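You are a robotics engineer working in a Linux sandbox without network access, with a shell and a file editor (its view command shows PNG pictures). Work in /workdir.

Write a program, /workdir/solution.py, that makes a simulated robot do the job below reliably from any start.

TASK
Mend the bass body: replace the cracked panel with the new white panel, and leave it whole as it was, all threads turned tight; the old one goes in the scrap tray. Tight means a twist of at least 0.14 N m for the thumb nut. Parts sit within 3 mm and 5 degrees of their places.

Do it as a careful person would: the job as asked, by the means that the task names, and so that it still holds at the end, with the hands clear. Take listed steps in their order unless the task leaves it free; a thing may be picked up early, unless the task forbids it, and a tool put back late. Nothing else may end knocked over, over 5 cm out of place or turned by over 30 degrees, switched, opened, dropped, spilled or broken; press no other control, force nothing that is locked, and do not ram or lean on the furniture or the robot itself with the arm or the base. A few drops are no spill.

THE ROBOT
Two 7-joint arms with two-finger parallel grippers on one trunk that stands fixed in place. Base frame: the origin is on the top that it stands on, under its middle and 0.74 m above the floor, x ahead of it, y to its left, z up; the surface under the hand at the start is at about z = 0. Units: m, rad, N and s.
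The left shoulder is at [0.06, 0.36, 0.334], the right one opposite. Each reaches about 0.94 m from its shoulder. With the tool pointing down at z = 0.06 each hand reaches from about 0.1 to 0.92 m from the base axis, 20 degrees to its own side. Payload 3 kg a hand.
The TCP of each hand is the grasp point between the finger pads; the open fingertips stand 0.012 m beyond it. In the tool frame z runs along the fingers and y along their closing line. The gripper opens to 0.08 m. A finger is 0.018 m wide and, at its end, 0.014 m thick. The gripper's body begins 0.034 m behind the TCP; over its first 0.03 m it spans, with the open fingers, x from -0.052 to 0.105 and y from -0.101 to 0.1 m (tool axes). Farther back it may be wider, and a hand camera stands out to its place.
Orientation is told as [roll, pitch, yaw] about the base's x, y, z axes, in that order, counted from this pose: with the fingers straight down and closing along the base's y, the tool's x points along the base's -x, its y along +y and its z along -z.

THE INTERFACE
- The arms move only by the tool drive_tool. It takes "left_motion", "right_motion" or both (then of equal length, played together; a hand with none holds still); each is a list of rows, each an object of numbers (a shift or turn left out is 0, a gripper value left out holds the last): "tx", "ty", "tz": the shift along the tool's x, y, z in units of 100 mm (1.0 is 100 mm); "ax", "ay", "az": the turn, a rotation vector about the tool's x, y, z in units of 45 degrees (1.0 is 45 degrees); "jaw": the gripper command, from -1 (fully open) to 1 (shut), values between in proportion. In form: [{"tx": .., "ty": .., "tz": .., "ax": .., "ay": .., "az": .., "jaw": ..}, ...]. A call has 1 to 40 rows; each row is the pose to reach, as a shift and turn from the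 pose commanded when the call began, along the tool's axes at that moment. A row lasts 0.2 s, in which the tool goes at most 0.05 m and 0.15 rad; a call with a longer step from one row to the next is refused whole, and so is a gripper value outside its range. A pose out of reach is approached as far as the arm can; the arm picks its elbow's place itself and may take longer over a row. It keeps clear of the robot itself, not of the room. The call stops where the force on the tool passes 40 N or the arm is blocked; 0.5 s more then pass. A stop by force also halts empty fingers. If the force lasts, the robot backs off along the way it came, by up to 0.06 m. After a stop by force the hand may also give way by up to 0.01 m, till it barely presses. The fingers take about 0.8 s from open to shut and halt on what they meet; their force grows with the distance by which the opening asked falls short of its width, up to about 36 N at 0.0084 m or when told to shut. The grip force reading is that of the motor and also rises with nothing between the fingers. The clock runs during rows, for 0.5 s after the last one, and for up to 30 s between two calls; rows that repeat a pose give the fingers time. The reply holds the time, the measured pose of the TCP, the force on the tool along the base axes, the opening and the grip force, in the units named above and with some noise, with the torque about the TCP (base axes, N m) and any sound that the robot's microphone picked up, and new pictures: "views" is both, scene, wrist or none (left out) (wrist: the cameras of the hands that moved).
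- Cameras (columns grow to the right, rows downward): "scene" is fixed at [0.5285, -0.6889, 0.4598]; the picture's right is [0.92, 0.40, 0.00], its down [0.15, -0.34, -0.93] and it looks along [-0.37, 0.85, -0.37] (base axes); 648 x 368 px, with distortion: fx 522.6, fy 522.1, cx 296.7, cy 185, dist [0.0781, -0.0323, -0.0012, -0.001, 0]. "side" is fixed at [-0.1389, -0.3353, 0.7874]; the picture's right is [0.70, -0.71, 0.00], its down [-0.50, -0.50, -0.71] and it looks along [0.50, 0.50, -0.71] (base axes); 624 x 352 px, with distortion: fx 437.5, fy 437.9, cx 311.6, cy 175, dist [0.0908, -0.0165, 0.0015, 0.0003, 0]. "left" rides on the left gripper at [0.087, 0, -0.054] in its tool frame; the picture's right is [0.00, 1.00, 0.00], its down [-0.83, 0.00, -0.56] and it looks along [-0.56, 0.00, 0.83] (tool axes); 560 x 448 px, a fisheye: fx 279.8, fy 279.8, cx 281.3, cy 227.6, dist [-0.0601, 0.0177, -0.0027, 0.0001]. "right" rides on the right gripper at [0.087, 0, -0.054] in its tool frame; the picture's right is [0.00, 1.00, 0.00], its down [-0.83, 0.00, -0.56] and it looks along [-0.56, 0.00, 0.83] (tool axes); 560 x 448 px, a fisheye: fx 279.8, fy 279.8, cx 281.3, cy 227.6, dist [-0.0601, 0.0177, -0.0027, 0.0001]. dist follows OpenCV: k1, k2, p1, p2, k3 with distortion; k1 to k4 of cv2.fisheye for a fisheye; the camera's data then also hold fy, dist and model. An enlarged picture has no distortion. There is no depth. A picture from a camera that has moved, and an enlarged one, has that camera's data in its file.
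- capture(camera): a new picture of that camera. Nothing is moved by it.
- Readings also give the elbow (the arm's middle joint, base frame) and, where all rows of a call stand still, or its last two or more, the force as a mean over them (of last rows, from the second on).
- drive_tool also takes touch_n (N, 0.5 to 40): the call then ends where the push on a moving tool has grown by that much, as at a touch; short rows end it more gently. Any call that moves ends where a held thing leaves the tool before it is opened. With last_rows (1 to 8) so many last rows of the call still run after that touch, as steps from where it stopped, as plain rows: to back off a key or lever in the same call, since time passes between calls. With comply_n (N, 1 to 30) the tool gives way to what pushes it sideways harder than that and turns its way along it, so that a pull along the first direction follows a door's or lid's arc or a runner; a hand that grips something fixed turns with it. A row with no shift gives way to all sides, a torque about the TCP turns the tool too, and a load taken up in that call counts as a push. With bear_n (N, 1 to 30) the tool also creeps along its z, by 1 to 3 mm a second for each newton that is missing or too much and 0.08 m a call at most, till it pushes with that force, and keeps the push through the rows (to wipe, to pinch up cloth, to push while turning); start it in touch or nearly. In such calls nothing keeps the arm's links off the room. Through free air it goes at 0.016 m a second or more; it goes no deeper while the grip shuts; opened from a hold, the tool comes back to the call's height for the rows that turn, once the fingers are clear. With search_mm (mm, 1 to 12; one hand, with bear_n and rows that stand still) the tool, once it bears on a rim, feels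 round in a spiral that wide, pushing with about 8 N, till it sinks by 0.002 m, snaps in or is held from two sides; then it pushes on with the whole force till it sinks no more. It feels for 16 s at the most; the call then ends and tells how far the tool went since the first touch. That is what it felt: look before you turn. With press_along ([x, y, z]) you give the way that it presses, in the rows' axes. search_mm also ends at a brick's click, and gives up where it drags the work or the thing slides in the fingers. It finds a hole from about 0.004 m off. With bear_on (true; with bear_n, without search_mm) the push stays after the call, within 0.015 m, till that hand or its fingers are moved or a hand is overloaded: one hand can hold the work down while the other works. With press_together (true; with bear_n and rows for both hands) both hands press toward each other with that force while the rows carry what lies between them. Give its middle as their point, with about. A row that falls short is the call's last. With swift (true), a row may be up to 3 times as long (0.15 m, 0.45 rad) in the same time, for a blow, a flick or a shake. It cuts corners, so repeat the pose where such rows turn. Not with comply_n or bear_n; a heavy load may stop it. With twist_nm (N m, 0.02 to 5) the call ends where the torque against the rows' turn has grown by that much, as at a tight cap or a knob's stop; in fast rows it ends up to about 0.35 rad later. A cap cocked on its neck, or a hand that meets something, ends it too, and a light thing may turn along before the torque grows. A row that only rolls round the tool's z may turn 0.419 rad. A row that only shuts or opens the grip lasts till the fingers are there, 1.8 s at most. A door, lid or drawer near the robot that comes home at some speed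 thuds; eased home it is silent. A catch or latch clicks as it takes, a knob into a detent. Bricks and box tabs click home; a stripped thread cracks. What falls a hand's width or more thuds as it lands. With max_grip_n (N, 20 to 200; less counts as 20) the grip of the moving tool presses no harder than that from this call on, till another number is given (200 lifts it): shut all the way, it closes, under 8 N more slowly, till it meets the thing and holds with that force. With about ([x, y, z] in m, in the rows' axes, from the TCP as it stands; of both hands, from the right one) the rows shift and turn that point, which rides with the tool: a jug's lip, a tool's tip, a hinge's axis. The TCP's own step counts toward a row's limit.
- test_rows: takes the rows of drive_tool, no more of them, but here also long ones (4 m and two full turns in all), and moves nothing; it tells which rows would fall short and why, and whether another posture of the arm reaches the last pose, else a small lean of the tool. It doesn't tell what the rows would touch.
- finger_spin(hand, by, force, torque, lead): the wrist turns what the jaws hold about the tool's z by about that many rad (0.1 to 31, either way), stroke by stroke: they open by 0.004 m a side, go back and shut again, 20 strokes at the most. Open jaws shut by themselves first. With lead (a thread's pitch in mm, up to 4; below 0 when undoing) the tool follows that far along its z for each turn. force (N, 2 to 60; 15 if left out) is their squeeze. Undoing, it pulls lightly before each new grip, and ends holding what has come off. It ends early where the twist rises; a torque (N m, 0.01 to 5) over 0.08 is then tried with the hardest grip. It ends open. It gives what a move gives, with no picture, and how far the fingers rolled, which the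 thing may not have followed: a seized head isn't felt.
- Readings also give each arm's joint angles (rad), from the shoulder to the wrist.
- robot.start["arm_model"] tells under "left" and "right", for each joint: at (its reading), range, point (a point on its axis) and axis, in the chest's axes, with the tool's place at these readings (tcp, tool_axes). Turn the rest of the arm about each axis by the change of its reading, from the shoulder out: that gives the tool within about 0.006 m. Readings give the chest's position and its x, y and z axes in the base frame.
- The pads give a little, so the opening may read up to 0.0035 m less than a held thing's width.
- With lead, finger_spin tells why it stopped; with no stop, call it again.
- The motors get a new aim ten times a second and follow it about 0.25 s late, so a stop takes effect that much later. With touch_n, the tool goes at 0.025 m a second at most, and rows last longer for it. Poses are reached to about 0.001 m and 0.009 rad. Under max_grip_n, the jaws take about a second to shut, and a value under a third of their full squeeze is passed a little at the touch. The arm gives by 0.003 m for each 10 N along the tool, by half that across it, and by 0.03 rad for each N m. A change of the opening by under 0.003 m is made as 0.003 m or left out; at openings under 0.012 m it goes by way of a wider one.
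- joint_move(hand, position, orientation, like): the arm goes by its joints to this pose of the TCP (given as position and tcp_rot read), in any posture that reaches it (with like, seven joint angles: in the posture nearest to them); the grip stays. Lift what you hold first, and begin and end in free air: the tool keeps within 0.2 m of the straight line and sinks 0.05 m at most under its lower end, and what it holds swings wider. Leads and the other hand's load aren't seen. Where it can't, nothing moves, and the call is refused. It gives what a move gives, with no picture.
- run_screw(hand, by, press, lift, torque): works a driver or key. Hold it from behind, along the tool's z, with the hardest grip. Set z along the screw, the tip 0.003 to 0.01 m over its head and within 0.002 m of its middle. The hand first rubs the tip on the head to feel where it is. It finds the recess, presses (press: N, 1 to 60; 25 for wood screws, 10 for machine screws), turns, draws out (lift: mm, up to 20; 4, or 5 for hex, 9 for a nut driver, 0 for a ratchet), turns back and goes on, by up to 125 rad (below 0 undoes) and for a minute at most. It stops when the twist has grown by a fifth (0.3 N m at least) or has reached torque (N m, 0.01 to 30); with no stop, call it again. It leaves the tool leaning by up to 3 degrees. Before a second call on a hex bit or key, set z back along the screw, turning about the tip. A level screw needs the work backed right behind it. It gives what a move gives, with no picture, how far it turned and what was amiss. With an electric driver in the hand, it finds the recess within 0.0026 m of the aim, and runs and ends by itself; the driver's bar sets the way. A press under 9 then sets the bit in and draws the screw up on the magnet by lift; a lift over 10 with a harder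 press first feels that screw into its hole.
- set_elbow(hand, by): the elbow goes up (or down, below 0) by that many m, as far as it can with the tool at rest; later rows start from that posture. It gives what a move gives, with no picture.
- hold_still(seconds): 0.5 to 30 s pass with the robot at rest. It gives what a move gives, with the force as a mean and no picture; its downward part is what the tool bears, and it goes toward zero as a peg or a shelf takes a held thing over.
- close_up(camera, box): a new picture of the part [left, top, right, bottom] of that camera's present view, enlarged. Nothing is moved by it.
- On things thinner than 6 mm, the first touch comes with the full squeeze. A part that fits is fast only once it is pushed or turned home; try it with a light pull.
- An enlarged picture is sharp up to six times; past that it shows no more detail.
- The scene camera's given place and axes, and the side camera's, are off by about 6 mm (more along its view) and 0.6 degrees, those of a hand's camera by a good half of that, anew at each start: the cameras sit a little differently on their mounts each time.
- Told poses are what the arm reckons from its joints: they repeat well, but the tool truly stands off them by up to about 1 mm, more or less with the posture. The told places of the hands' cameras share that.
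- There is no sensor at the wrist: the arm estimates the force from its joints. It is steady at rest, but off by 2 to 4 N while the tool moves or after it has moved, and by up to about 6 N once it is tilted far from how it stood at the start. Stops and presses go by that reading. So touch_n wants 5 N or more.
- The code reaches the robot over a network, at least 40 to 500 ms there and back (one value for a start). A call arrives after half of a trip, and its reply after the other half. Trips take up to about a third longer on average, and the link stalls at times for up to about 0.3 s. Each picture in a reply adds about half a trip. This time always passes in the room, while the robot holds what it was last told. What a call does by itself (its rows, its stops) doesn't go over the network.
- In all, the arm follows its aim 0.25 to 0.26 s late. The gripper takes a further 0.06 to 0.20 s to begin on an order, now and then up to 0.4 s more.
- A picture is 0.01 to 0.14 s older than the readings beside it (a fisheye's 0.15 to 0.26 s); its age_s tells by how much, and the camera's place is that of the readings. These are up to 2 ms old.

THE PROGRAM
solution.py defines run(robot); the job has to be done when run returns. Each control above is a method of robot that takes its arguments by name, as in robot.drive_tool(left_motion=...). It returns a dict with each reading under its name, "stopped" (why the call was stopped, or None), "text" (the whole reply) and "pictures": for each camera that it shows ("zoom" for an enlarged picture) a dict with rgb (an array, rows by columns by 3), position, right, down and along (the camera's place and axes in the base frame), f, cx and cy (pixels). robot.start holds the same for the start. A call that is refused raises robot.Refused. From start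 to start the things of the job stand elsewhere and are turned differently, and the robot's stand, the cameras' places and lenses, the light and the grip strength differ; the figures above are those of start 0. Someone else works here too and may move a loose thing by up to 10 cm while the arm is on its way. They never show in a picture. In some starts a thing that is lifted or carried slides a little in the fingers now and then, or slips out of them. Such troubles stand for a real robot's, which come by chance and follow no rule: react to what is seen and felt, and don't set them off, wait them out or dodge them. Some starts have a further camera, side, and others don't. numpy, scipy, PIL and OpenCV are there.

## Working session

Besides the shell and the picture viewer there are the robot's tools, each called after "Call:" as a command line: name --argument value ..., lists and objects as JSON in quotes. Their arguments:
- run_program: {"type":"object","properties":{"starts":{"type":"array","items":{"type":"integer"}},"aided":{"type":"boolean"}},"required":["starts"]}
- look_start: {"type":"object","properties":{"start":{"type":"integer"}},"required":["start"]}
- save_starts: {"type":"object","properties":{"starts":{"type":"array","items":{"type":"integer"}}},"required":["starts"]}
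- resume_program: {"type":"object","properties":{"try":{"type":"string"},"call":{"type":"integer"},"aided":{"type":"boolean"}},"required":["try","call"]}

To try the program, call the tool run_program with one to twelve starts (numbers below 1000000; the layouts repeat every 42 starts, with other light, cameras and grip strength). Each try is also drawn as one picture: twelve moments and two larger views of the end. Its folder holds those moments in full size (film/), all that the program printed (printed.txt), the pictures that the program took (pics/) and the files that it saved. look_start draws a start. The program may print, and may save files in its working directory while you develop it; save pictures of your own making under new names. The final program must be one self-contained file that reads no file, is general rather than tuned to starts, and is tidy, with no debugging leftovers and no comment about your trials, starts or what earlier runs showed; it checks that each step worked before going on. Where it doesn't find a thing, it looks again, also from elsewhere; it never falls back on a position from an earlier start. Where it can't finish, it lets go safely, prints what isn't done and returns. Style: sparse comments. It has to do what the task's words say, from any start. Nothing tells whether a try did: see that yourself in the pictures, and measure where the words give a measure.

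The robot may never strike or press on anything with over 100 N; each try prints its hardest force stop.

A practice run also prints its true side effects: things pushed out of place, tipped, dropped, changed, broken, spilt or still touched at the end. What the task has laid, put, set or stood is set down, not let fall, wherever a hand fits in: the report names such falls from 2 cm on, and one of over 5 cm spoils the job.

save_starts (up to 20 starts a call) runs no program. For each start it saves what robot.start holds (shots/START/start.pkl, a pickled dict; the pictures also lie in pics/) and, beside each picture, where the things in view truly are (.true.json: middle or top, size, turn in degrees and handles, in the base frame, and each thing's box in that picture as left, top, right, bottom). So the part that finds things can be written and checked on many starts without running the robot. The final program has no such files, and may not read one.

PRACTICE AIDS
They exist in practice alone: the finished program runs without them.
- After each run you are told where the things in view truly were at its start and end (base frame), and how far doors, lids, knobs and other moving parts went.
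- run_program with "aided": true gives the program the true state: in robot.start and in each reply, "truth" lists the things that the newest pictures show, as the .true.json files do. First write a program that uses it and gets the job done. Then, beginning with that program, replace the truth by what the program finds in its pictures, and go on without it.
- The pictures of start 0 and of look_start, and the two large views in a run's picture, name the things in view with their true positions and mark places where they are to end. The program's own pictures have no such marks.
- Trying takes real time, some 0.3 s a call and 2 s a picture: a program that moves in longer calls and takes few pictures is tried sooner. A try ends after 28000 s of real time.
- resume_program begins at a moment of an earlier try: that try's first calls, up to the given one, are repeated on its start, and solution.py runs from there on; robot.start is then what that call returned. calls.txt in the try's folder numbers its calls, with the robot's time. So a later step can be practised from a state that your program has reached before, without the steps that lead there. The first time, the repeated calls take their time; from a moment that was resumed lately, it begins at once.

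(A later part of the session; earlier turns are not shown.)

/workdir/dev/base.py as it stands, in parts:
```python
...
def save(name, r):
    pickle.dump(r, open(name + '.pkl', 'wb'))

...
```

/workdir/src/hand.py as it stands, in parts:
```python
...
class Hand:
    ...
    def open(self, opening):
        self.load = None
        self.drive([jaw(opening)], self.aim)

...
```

Call:
run_program --starts '[136,137,138,139,140,141,142,143,144,145,146,147]'

```text
start 136: the program ran to its end; ended at 988 s after 419 calls; force stops 0; side effects: none; picture: runs/059_start136/film.png
truly, at the start (base frame, m): white panel middle [0.223, 0.125, 0.012], turned -90.0 degrees; thumb nut middle [0.254, -0.091, 0.056], turned -90.0 degrees; dome knob middle [0.254, -0.091, 0.071], turned -90.0 degrees; thumb nut middle [0.254, -0.139, 0.056], turned -90.0 degrees; dome knob middle [0.254, -0.139, 0.071], turned -90.0 degrees; thumb nut middle [0.254, -0.187, 0.056], turned -90.0 degrees; dome knob middle [0.254, -0.187, 0.071], turned -90.0 degrees; switch tip middle [0.254, -0.235, 0.067], turned -90.0 degrees; cracked panel middle [0.254, -0.163, 0.048], turned -90.0 degrees; scrap tray top [0.357, 0.147, 0.004], turned -87.0 degrees; leaflet middle [0.583, 0.209, 0.133], turned -89.0 degrees; bass body middle [0.349, -0.24, 0.038], turned -90.0 degrees; scrap tray middle [0.357, 0.147, 0.013], turned -87.0 degrees
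truly, at the end (base frame, m): white panel middle [0.258, -0.16, 0.048], turned -91.0 degrees; thumb nut middle [0.259, -0.088, 0.056], turned 88.0 degrees; dome knob middle [0.259, -0.088, 0.071], turned -91.0 degrees; thumb nut middle [0.258, -0.136, 0.056], turned 104.0 degrees; dome knob middle [0.258, -0.136, 0.071], turned -91.0 degrees; thumb nut middle [0.257, -0.184, 0.056], turned 88.0 degrees; dome knob middle [0.257, -0.184, 0.071], turned -90.0 degrees; switch tip middle [0.256, -0.232, 0.067], turned -90.0 degrees; cracked panel middle [0.358, 0.149, 0.008], turned -87.0 degrees; scrap tray top [0.357, 0.147, 0.004], turned -87.0 degrees; bass body middle [0.351, -0.238, 0.038], turned -91.0 degrees; patch plug middle [0.291, -0.671, 0.007], turned 132.0 degrees; scrap tray middle [0.357, 0.147, 0.013], turned -87.0 degrees; patch plug middle [0.249, -0.671, 0.007], turned 8.0 degrees
Done.

start 137: the program ran to its end; ended at 963 s after 419 calls; force stops 0; side effects: none; picture: runs/059_start137/film.png
truly, at the start (base frame, m): white panel middle [0.223, 0.275, 0.012], turned -90.0 degrees; thumb nut middle [0.254, 0.059, 0.056], turned -90.0 degrees; dome knob middle [0.254, 0.059, 0.071], turned -90.0 degrees; thumb nut middle [0.254, 0.011, 0.056], turned -90.0 degrees; dome knob middle [0.254, 0.011, 0.071], turned -90.0 degrees; thumb nut middle [0.254, -0.037, 0.056], turned -90.0 degrees; dome knob middle [0.254, -0.037, 0.071], turned -90.0 degrees; switch tip middle [0.254, -0.085, 0.067], turned -90.0 degrees; cracked panel middle [0.254, -0.013, 0.048], turned -90.0 degrees; scrap tray top [0.314, 0.284, 0.004], turned -89.0 degrees; leaflet middle [0.561, 0.361, 0.133], turned -90.0 degrees; bass body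 middle [0.349, -0.09, 0.038], turned -90.0 degrees; scrap tray middle [0.314, 0.284, 0.013], turned -89.0 degrees
truly, at the end (base frame, m): white panel middle [0.255, -0.011, 0.048], turned -90.0 degrees; thumb nut middle [0.255, 0.061, 0.056], turned 88.0 degrees; dome knob middle [0.255, 0.061, 0.071], turned -91.0 degrees; thumb nut middle [0.255, 0.013, 0.056], turned 104.0 degrees; dome knob middle [0.255, 0.013, 0.071], turned -90.0 degrees; thumb nut middle [0.254, -0.035, 0.056], turned 103.0 degrees; dome knob middle [0.254, -0.035, 0.071], turned -90.0 degrees; switch tip middle [0.254, -0.083, 0.066], turned -91.0 degrees; cracked panel middle [0.314, 0.284, 0.008], turned -89.0 degrees; scrap tray top [0.314, 0.284, 0.004], turned -89.0 degrees; bass body middle [0.349, -0.088, 0.038], turned -90.0 degrees; patch plug middle [0.291, -0.521, 0.007], turned 132.0 degrees; patch plug middle [0.249, -0.521, 0.007], turned 8.0 degrees; scrap tray middle [0.314, 0.284, 0.013], turned -89.0 degrees; power plug middle [0.207, -0.528, 0.006], turned 8.0 degrees; patch lead middle [0.27, -0.638, 0.003]
Done.

start 138: the program ran to its end; ended at 1049 s after 415 calls; force stops 0; side effects: none; picture: runs/059_start138/film.png
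truly, at the start (base frame, m): white panel middle [0.223, 0.175, 0.012], turned -90.0 degrees; thumb nut middle [0.254, -0.041, 0.056], turned -90.0 degrees; dome knob middle [0.254, -0.041, 0.071], turned -90.0 degrees; thumb nut middle [0.254, -0.089, 0.056], turned -90.0 degrees; dome knob middle [0.254, -0.089, 0.071], turned -90.0 degrees; thumb nut middle [0.254, -0.137, 0.056], turned -90.0 degrees; dome knob middle [0.254, -0.137, 0.071], turned -90.0 degrees; switch tip middle [0.254, -0.185, 0.067], turned -90.0 degrees; cracked panel middle [0.254, -0.113, 0.048], turned -90.0 degrees; scrap tray top [0.331, 0.189, 0.004], turned -83.0 degrees; leaflet middle [0.559, 0.267, 0.133], turned -92.0 degrees; bass body middle [0.349, -0.19, 0.038], turned -90.0 degrees; scrap tray middle [0.331, 0.189, 0.013], turned -83.0 degrees
truly, at the end (base frame, m): white panel middle [0.255, -0.107, 0.048], turned -91.0 degrees; thumb nut middle [0.256, -0.036, 0.056], turned 102.0 degrees; dome knob middle [0.256, -0.036, 0.071], turned -91.0 degrees; thumb nut middle [0.255, -0.084, 0.056], turned 100.0 degrees; dome knob middle [0.255, -0.084, 0.071], turned -91.0 degrees; thumb nut middle [0.254, -0.132, 0.056], turned 105.0 degrees; dome knob middle [0.254, -0.132, 0.071], turned -91.0 degrees; switch tip middle [0.253, -0.18, 0.067], turned -91.0 degrees; cracked panel middle [0.331, 0.19, 0.008], turned -82.0 degrees; scrap tray top [0.331, 0.189, 0.004], turned -83.0 degrees; bass body middle [0.348, -0.186, 0.038], turned -91.0 degrees; patch plug middle [0.291, -0.621, 0.007], turned 132.0 degrees; scrap tray middle [0.331, 0.189, 0.013], turned -83.0 degrees; patch plug middle [0.249, -0.621, 0.007], turned 8.0 degrees; power plug middle [0.207, -0.628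, 0.006], turned 8.0 degrees
Done.

start 139: the program ran to its end; ended at 1144 s after 433 calls; force stops 0; side effects: none; picture: runs/059_start139/film.png
truly, at the start (base frame, m): white panel middle [0.173, 0.175, 0.012], turned -90.0 degrees; thumb nut middle [0.204, -0.041, 0.056], turned -90.0 degrees; dome knob middle [0.204, -0.041, 0.071], turned -90.0 degrees; thumb nut middle [0.204, -0.089, 0.056], turned -90.0 degrees; dome knob middle [0.204, -0.089, 0.071], turned -90.0 degrees; thumb nut middle [0.204, -0.137, 0.056], turned -90.0 degrees; dome knob middle [0.204, -0.137, 0.071], turned -90.0 degrees; switch tip middle [0.204, -0.185, 0.067], turned -90.0 degrees; cracked panel middle [0.204, -0.113, 0.048], turned -90.0 degrees; scrap tray top [0.285, 0.228, 0.004], turned -91.0 degrees; leaflet middle [0.501, 0.266, 0.133], turned -87.0 degrees; bass body middle [0.299, -0.19, 0.038], turned -90.0 degrees; scrap tray middle [0.285, 0.228, 0.013], turned -91.0 degrees
truly, at the end (base frame, m): white panel middle [0.205, -0.11, 0.048], turned -91.0 degrees; thumb nut middle [0.206, -0.038, 0.056], turned 87.0 degrees; dome knob middle [0.206, -0.038, 0.071], turned -91.0 degrees; thumb nut middle [0.205, -0.086, 0.056], turned 85.0 degrees; dome knob middle [0.205, -0.086, 0.071], turned -90.0 degrees; thumb nut middle [0.205, -0.134, 0.056], turned 101.0 degrees; dome knob middle [0.205, -0.134, 0.071], turned -91.0 degrees; switch tip middle [0.204, -0.182, 0.067], turned -91.0 degrees; cracked panel middle [0.287, 0.229, 0.008], turned -90.0 degrees; scrap tray top [0.285, 0.228, 0.004], turned -91.0 degrees; bass body middle [0.299, -0.188, 0.038], turned -91.0 degrees; patch plug middle [0.241, -0.621, 0.007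], turned 132.0 degrees; patch plug middle [0.199, -0.621, 0.007], turned 8.0 degrees; scrap tray middle [0.285, 0.228, 0.013], turned -91.0 degrees
Trying again, as a part slipped from the fingers.
Done.

start 140: the program ran to its end; ended at 1067 s after 415 calls; force stops 0; side effects: none; picture: runs/059_start140/film.png
truly, at the start (base frame, m): white panel middle [0.273, 0.125, 0.012], turned -90.0 degrees; thumb nut middle [0.304, -0.091, 0.056], turned -90.0 degrees; dome knob middle [0.304, -0.091, 0.071], turned -90.0 degrees; thumb nut middle [0.304, -0.139, 0.056], turned -90.0 degrees; dome knob middle [0.304, -0.139, 0.071], turned -90.0 degrees; thumb nut middle [0.304, -0.187, 0.056], turned -90.0 degrees; dome knob middle [0.304, -0.187, 0.071], turned -90.0 degrees; switch tip middle [0.304, -0.235, 0.067], turned -90.0 degrees; cracked panel middle [0.304, -0.163, 0.048], turned -90.0 degrees; scrap tray top [0.406, 0.146, 0.004], turned -104.0 degrees; leaflet middle [0.623, 0.208, 0.133], turned -93.0 degrees; scrap tray middle [0.406, 0.146, 0.013], turned -104.0 degrees; bass body middle [0.399, -0.24, 0.038], turned -90.0 degrees
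truly, at the end (base frame, m): white panel middle [0.306, -0.162, 0.048], turned -90.0 degrees; thumb nut middle [0.306, -0.09, 0.056], turned 102.0 degrees; dome knob middle [0.306, -0.09, 0.071], turned -91.0 degrees; thumb nut middle [0.306, -0.138, 0.056], turned 100.0 degrees; dome knob middle [0.306, -0.138, 0.071], turned -90.0 degrees; thumb nut middle [0.305, -0.186, 0.056], turned 101.0 degrees; dome knob middle [0.305, -0.186, 0.071], turned -91.0 degrees; switch tip middle [0.305, -0.234, 0.067], turned -90.0 degrees; cracked panel middle [0.407, 0.144, 0.008], turned -104.0 degrees; scrap tray top [0.406, 0.146, 0.004], turned -104.0 degrees; bass body middle [0.4, -0.239, 0.038], turned -90.0 degrees; patch plug middle [0.341, -0.671, 0.007], turned 132.0 degrees; patch plug middle [0.299, -0.671, 0.007], turned 8.0 degrees; scrap tray middle [0.406, 0.146, 0.013], turned -104.0 degrees; power plug middle [0.257, -0.678, 0.006], turned 8.0 degrees
Done.

start 141: the program ran to its end; ended at 970 s after 415 calls; force stops 0; side effects: none; picture: runs/059_start141/film.png
truly, at the start (base frame, m): white panel middle [0.223, 0.175, 0.012], turned -90.0 degrees; thumb nut middle [0.254, -0.041, 0.056], turned -90.0 degrees; dome knob middle [0.254, -0.041, 0.071], turned -90.0 degrees; thumb nut middle [0.254, -0.089, 0.056], turned -90.0 degrees; dome knob middle [0.254, -0.089, 0.071], turned -90.0 degrees; thumb nut middle [0.254, -0.137, 0.056], turned -90.0 degrees; dome knob middle [0.254, -0.137, 0.071], turned -90.0 degrees; switch tip middle [0.254, -0.185, 0.067], turned -90.0 degrees; cracked panel middle [0.254, -0.113, 0.048], turned -90.0 degrees; scrap tray top [0.344, 0.199, 0.004], turned -81.0 degrees; leaflet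 middle [0.55, 0.262, 0.133], turned -87.0 degrees; scrap tray middle [0.344, 0.199, 0.013], turned -81.0 degrees; bass body middle [0.349, -0.19, 0.038], turned -90.0 degrees
truly, at the end (base frame, m): white panel middle [0.256, -0.111, 0.048], turned -91.0 degrees; thumb nut middle [0.256, -0.039, 0.056], turned 102.0 degrees; dome knob middle [0.256, -0.039, 0.071], turned -90.0 degrees; thumb nut middle [0.256, -0.087, 0.056], turned 104.0 degrees; dome knob middle [0.256, -0.087, 0.071], turned -91.0 degrees; thumb nut middle [0.255, -0.135, 0.056], turned 87.0 degrees; dome knob middle [0.255, -0.135, 0.071], turned -90.0 degrees; switch tip middle [0.255, -0.183, 0.067], turned -91.0 degrees; cracked panel middle [0.344, 0.199, 0.008], turned -81.0 degrees; scrap tray top [0.344, 0.199, 0.004], turned -81.0 degrees; bass body middle [0.35, -0.189, 0.038], turned -91.0 degrees; patch plug middle [0.291, -0.621, 0.007], turned 132.0 degrees; patch plug middle [0.249, -0.621, 0.007], turned 8.0 degrees; scrap tray middle [0.344, 0.199, 0.013], turned -81.0 degrees; power plug middle [0.207, -0.628, 0.006], turned 8.0 degrees
Done.

start 142: the program ran to its end; ended at 1193 s after 442 calls; force stops 0; side effects: none; picture: runs/059_start142/film.png
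truly, at the start (base frame, m): white panel middle [0.173, 0.175, 0.012], turned -90.0 degrees; thumb nut middle [0.204, -0.041, 0.056], turned -90.0 degrees; dome knob middle [0.204, -0.041, 0.071], turned -90.0 degrees; thumb nut middle [0.204, -0.089, 0.056], turned -90.0 degrees; dome knob middle [0.204, -0.089, 0.071], turned -90.0 degrees; thumb nut middle [0.204, -0.137, 0.056], turned -90.0 degrees; dome knob middle [0.204, -0.137, 0.071], turned -90.0 degrees; switch tip middle [0.204, -0.185, 0.067], turned -90.0 degrees; cracked panel middle [0.204, -0.113, 0.048], turned -90.0 degrees; scrap tray top [0.306, 0.216, 0.004], turned -99.0 degrees; leaflet middle [0.504, 0.254, 0.133], turned -93.0 degrees; bass body middle [0.299, -0.19, 0.038], turned -90.0 degrees; scrap tray middle [0.306, 0.216, 0.013], turned -99.0 degrees
truly, at the end (base frame, m): white panel middle [0.204, -0.11, 0.048], turned -91.0 degrees; thumb nut middle [0.205, -0.038, 0.056], turned 20.0 degrees; dome knob middle [0.205, -0.038, 0.071], turned -91.0 degrees; thumb nut middle [0.205, -0.086, 0.056], turned 101.0 degrees; dome knob middle [0.205, -0.086, 0.071], turned -91.0 degrees; thumb nut middle [0.204, -0.134, 0.056], turned 102.0 degrees; dome knob middle [0.204, -0.134, 0.071], turned -91.0 degrees; switch tip middle [0.204, -0.182, 0.067], turned -90.0 degrees; cracked panel middle [0.308, 0.214, 0.008], turned -100.0 degrees; scrap tray top [0.306, 0.216, 0.004], turned -99.0 degrees; bass body middle [0.299, -0.188, 0.038], turned -91.0 degrees; patch plug middle [0.241, -0.621, 0.007], turned 132.0 degrees; patch plug middle [0.199, -0.621, 0.007], turned 8.0 degrees; scrap tray middle [0.306, 0.216, 0.013], turned -99.0 degrees
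Trying again, as a part slipped from the fingers.
Done.

start 143: the program ran to its end; ended at 1000 s after 413 calls; force stops 0; side effects: none; picture: runs/059_start143/film.png
truly, at the start (base frame, m): white panel middle [0.223, 0.175, 0.012], turned -90.0 degrees; thumb nut middle [0.254, -0.041, 0.056], turned -90.0 degrees; dome knob middle [0.254, -0.041, 0.071], turned -90.0 degrees; thumb nut middle [0.254, -0.089, 0.056], turned -90.0 degrees; dome knob middle [0.254, -0.089, 0.071], turned -90.0 degrees; thumb nut middle [0.254, -0.137, 0.056], turned -90.0 degrees; dome knob middle [0.254, -0.137, 0.071], turned -90.0 degrees; switch tip middle [0.254, -0.185, 0.067], turned -90.0 degrees; cracked panel middle [0.254, -0.113, 0.048], turned -90.0 degrees; scrap tray top [0.342, 0.2, 0.004], turned -86.0 degrees; leaflet middle [0.545, 0.263, 0.133], turned -85.0 degrees; bass body middle [0.349, -0.19, 0.038], turned -90.0 degrees; scrap tray middle [0.342, 0.2, 0.013], turned -86.0 degrees
truly, at the end (base frame, m): white panel middle [0.255, -0.111, 0.048], turned -91.0 degrees; thumb nut middle [0.255, -0.039, 0.056], turned 101.0 degrees; dome knob middle [0.255, -0.039, 0.071], turned -90.0 degrees; thumb nut middle [0.255, -0.087, 0.056], turned 105.0 degrees; dome knob middle [0.255, -0.087, 0.071], turned -90.0 degrees; thumb nut middle [0.255, -0.135, 0.056], turned 104.0 degrees; dome knob middle [0.255, -0.135, 0.071], turned -91.0 degrees; switch tip middle [0.254, -0.183, 0.066], turned -91.0 degrees; cracked panel middle [0.343, 0.2, 0.008], turned -86.0 degrees; scrap tray top [0.342, 0.2, 0.004], turned -86.0 degrees; bass body middle [0.349, -0.189, 0.038], turned -90.0 degrees; patch plug middle [0.291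, -0.621, 0.007], turned 132.0 degrees; patch plug middle [0.249, -0.621, 0.007], turned 8.0 degrees; scrap tray middle [0.342, 0.2, 0.013], turned -86.0 degrees; power plug middle [0.207, -0.628, 0.006], turned 8.0 degrees
Done.

start 144: the program ran to its end; ended at 1041 s after 424 calls; force stops 0; side effects: none; picture: runs/059_start144/film.png
truly, at the start (base frame, m): white panel middle [0.223, 0.175, 0.012], turned -90.0 degrees; thumb nut middle [0.254, -0.041, 0.056], turned -90.0 degrees; dome knob middle [0.254, -0.041, 0.071], turned -90.0 degrees; thumb nut middle [0.254, -0.089, 0.056], turned -90.0 degrees; dome knob middle [0.254, -0.089, 0.071], turned -90.0 degrees; thumb nut middle [0.254, -0.137, 0.056], turned -90.0 degrees; dome knob middle [0.254, -0.137, 0.071], turned -90.0 degrees; switch tip middle [0.254, -0.185, 0.067], turned -90.0 degrees; cracked panel middle [0.254, -0.113, 0.048], turned -90.0 degrees; scrap tray top [0.367, 0.217, 0.004], turned -83.0 degrees; leaflet middle [0.562, 0.257, 0.133], turned -89.0 degrees; scrap tray middle [0.367, 0.217, 0.013], turned -83.0 degrees; bass body middle [0.349, -0.19, 0.038], turned -90.0 degrees
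truly, at the end (base frame, m): white panel middle [0.256, -0.11, 0.048], turned -91.0 degrees; thumb nut middle [0.256, -0.039, 0.056], turned 87.0 degrees; dome knob middle [0.256, -0.039, 0.071], turned -91.0 degrees; thumb nut middle [0.255, -0.087, 0.056], turned 100.0 degrees; dome knob middle [0.255, -0.087, 0.071], turned -90.0 degrees; thumb nut middle [0.255, -0.135, 0.056], turned 103.0 degrees; dome knob middle [0.255, -0.135, 0.071], turned -91.0 degrees; switch tip middle [0.255, -0.183, 0.066], turned -90.0 degrees; cracked panel middle [0.374, 0.21, 0.008], turned -89.0 degrees; scrap tray top [0.367, 0.217, 0.004], turned -83.0 degrees; bass body middle [0.35, -0.188, 0.038], turned -91.0 degrees; patch plug middle [0.291, -0.621, 0.007], turned 132.0 degrees; patch plug middle [0.249, -0.621, 0.007], turned 8.0 degrees; power plug middle [0.207, -0.628, 0.006], turned 8.0 degrees; scrap tray middle [0.367, 0.217, 0.013], turned -83.0 degrees
Trying again, as a part slipped from the fingers.
Trying again, as the cracked panel is not where it was.
Done.

start 145: the program ran to its end; ended at 1093 s after 424 calls; force stops 0; side effects: none; picture: runs/059_start145/film.png
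truly, at the start (base frame, m): white panel middle [0.173, 0.175, 0.012], turned -90.0 degrees; thumb nut middle [0.204, -0.041, 0.056], turned -90.0 degrees; dome knob middle [0.204, -0.041, 0.071], turned -90.0 degrees; thumb nut middle [0.204, -0.089, 0.056], turned -90.0 degrees; dome knob middle [0.204, -0.089, 0.071], turned -90.0 degrees; thumb nut middle [0.204, -0.137, 0.056], turned -90.0 degrees; dome knob middle [0.204, -0.137, 0.071], turned -90.0 degrees; switch tip middle [0.204, -0.185, 0.067], turned -90.0 degrees; cracked panel middle [0.204, -0.113, 0.048], turned -90.0 degrees; scrap tray top [0.265, 0.2, 0.004], turned -90.0 degrees; leaflet middle [0.52, 0.263, 0.133], turned -93.0 degrees; scrap tray middle [0.265, 0.2, 0.013], turned -90.0 degrees; bass body middle [0.299, -0.19, 0.038], turned -90.0 degrees
truly, at the end (base frame, m): white panel middle [0.208, -0.109, 0.048], turned -91.0 degrees; thumb nut middle [0.209, -0.037, 0.056], turned 103.0 degrees; dome knob middle [0.209, -0.037, 0.071], turned -91.0 degrees; thumb nut middle [0.208, -0.085, 0.056], turned 103.0 degrees; dome knob middle [0.208, -0.085, 0.071], turned -91.0 degrees; thumb nut middle [0.207, -0.133, 0.056], turned 101.0 degrees; dome knob middle [0.207, -0.133, 0.071], turned -91.0 degrees; switch tip middle [0.206, -0.181, 0.067], turned -92.0 degrees; cracked panel middle [0.265, 0.2, 0.008], turned -91.0 degrees; scrap tray top [0.265, 0.2, 0.004], turned -90.0 degrees; bass body middle [0.301, -0.188, 0.038], turned -91.0 degrees; scrap tray middle [0.265, 0.2, 0.013], turned -90.0 degrees; patch plug middle [0.241, -0.621, 0.007], turned 132.0 degrees; patch plug middle [0.199, -0.621, 0.007], turned 8.0 degrees
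Done.

start 146: the program ran to its end; ended at 1254 s after 553 calls; force stops 0; side effects: none; picture: runs/059_start146/film.png
truly, at the start (base frame, m): white panel middle [0.273, 0.225, 0.012], turned -90.0 degrees; thumb nut middle [0.304, 0.009, 0.056], turned -90.0 degrees; dome knob middle [0.304, 0.009, 0.071], turned -90.0 degrees; thumb nut middle [0.304, -0.039, 0.056], turned -90.0 degrees; dome knob middle [0.304, -0.039, 0.071], turned -90.0 degrees; thumb nut middle [0.304, -0.087, 0.056], turned -90.0 degrees; dome knob middle [0.304, -0.087, 0.071], turned -90.0 degrees; switch tip middle [0.304, -0.135, 0.067], turned -90.0 degrees; cracked panel middle [0.304, -0.063, 0.048], turned -90.0 degrees; scrap tray top [0.386, 0.269, 0.004], turned -76.0 degrees; leaflet middle [0.624, 0.321, 0.133], turned -90.0 degrees; bass body middle [0.399, -0.14, 0.038], turned -90.0 degrees; scrap tray middle [0.386, 0.269, 0.013], turned -76.0 degrees
truly, at the end (base frame, m): white panel middle [0.306, -0.061, 0.048], turned -91.0 degrees; thumb nut middle [0.307, 0.011, 0.056], turned 86.0 degrees; dome knob middle [0.307, 0.011, 0.071], turned -91.0 degrees; dome knob middle [0.306, -0.037, 0.071], turned -91.0 degrees; thumb nut middle [0.306, -0.085, 0.056], turned -30.0 degrees; dome knob middle [0.306, -0.085, 0.071], turned -91.0 degrees; switch tip middle [0.305, -0.133, 0.067], turned -91.0 degrees; cracked panel middle [0.388, 0.269, 0.008], turned -76.0 degrees; scrap tray top [0.386, 0.269, 0.004], turned -76.0 degrees; bass body middle [0.4, -0.139, 0.038], turned -91.0 degrees; patch plug middle [0.341, -0.571, 0.007], turned 132.0 degrees; patch plug middle [0.299, -0.571, 0.007], turned 8.0 degrees; power plug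 middle [0.257, -0.578, 0.006], turned 8.0 degrees; power plug middle [0.215, -0.578, 0.006], turned 98.0 degrees; patch lead middle [0.32, -0.688, 0.003]; scrap tray middle [0.386, 0.269, 0.013], turned -76.0 degrees
Trying again, as a part slipped from the fingers.
Trying again, as the thumb nut 1 is upside down.
Done.

start 147: the program ran to its end; ended at 1024 s after 444 calls; force stops 0; side effects: none; picture: runs/059_start147/film.png
truly, at the start (base frame, m): white panel middle [0.224, 0.277, 0.012], turned -91.0 degrees; thumb nut middle [0.254, 0.059, 0.056], turned -90.0 degrees; dome knob middle [0.254, 0.059, 0.071], turned -90.0 degrees; thumb nut middle [0.254, 0.011, 0.056], turned -90.0 degrees; dome knob middle [0.254, 0.011, 0.071], turned -90.0 degrees; thumb nut middle [0.254, -0.037, 0.056], turned -90.0 degrees; dome knob middle [0.254, -0.037, 0.071], turned -90.0 degrees; switch tip middle [0.254, -0.085, 0.067], turned -90.0 degrees; cracked panel middle [0.254, -0.013, 0.048], turned -90.0 degrees; scrap tray top [0.321, 0.295, 0.004], turned -86.0 degrees; leaflet middle [0.567, 0.367, 0.133], turned -93.0 degrees; scrap tray middle [0.321, 0.295, 0.013], turned -86.0 degrees; bass body middle [0.349, -0.09, 0.038], turned -90.0 degrees
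truly, at the end (base frame, m): white panel middle [0.253, -0.011, 0.048], turned -90.0 degrees; thumb nut middle [0.254, 0.061, 0.056], turned 91.0 degrees; dome knob middle [0.254, 0.061, 0.071], turned -90.0 degrees; thumb nut middle [0.254, 0.013, 0.056], turned 105.0 degrees; dome knob middle [0.254, 0.013, 0.071], turned -90.0 degrees; thumb nut middle [0.254, -0.035, 0.056], turned 103.0 degrees; dome knob middle [0.254, -0.035, 0.071], turned -90.0 degrees; switch tip middle [0.253, -0.083, 0.066], turned -90.0 degrees; cracked panel middle [0.321, 0.293, 0.008], turned -86.0 degrees; scrap tray top [0.321, 0.295, 0.004], turned -86.0 degrees; bass body middle [0.348, -0.089, 0.038], turned -90.0 degrees; patch plug middle [0.291, -0.521, 0.007], turned 132.0 degrees; patch plug middle [0.249, -0.521, 0.007], turned 8.0 degrees; power plug middle [0.207, -0.528, 0.006], turned 8.0 degrees; patch lead middle [0.27, -0.638, 0.003]; scrap tray middle [0.321, 0.295, 0.013], turned -86.0 degrees
Trying again, as a part slipped from the fingers.
Done.
```

```bash
cd /workdir; ls runs/059_start146/film | tail -4; ls runs/059_start146/pics/*left.png | tail -22 | xargs -n1 basename | tr '\n' ' '; python3 - <<'E'
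import glob
from PIL import Image
fs=sorted(glob.glob('runs/059_start146/pics/*_left.png'))
pick=[fs[-1],fs[-2]]
m=Image.new('RGB',(1120,448)); [m.paste(Image.open(f),(560*i,0)) for i,f in enumerate(pick)]; m.save('v/m.png')
E
```

```text
08_748s.png
09_876s.png
10_1088s.png
11_1254s.png
548_left.png 549_left.png 550_left.png 551_left.png 552_left.png 563_left.png 564_left.png 565_left.png 566_left.png 567_left.png 579_left.png 580_left.png 581_left.png 582_left.png 583_left.png 595_left.png 596_left.png 597_left.png 598_left.png 599_left.png 610_left.png 611_left.png 
```

View /workdir/v/m.png

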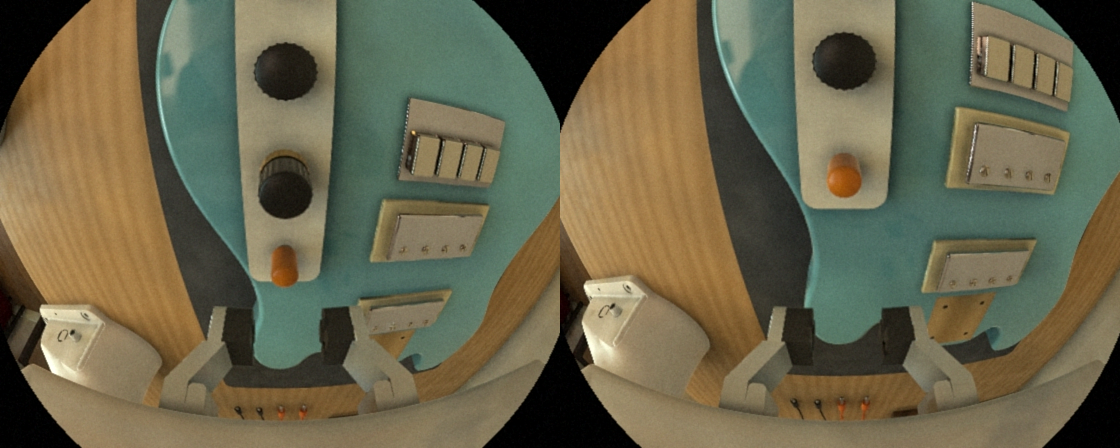

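```bash
cd /workdir; python3 - <<'E'
from PIL import Image
pick=[f'runs/059_start146/pics/{n}_left.png' for n in (563,580)]
m=Image.new('RGB',(1120,448)); [m.paste(Image.open(f),(560*i,0)) for i,f in enumerate(pick)]; m.save('v/m.png')
E
```

```text
(no output)
```

View /workdir/v/m.png

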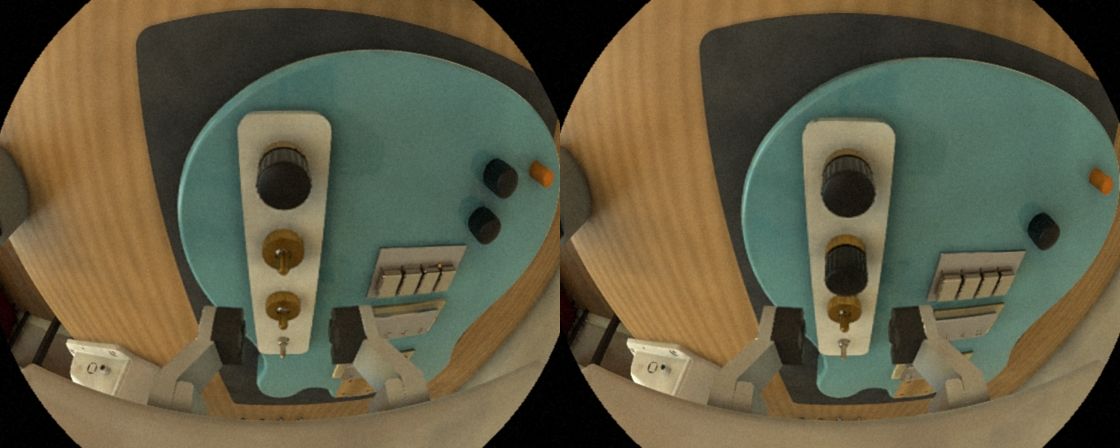

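```bash
cd /workdir; for s in 139 142 144 147; do python3 - $s <<'E'
import sys,glob,os
s=sys.argv[1]
fs=sorted(glob.glob(f'runs/059_start{s}/pics/*.png'))
seq=[os.path.basename(f).split('_')[1][0] for f in fs if not os.path.basename(f).startswith('000')]
import itertools
print(s,[(k,len(list(g))) for k,g in itertools.groupby(seq)])
E
done; python3 - <<'E'
import glob,os,itertools
fs=sorted(glob.glob(f'runs/059_start143/pics/*.png'))
seq=[os.path.basename(f).split('_')[1][0] for f in fs if not os.path.basename(f).startswith('000')]
print(143,[(k,len(list(g))) for k,g in itertools.groupby(seq)])
E
cat runs/059_start147/printed.txt; ls runs/059_start147
```

```text
139 [('l', 26), ('r', 17), ('l', 37)]
142 [('l', 28), ('r', 17), ('l', 39)]
144 [('l', 26), ('r', 22), ('l', 35)]
147 [('l', 26), ('r', 21), ('l', 35)]
143 [('l', 26), ('r', 17), ('l', 35)]
Trying again, as a part slipped from the fingers.
Done.
calls.txt
film
film.png
pics
printed.txt
solution.py
```

```bash
cd /workdir; python3 - <<'E'
import glob,os
from PIL import Image, ImageDraw
fs=[f for f in sorted(glob.glob('runs/059_start147/pics/*_right.png')) if not os.path.basename(f).startswith('000')][6:]
m=Image.new('RGB',(5*280,3*224))
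for i,f in enumerate(fs[:15]):
    im=Image.open(f).resize((280,224)); ImageDraw.Draw(im).text((2,2),os.path.basename(f)[:3]); m.paste(im,(280*(i%5),224*(i//5)))
m.save('v/m.png')
E
```

```text
(no output)
```

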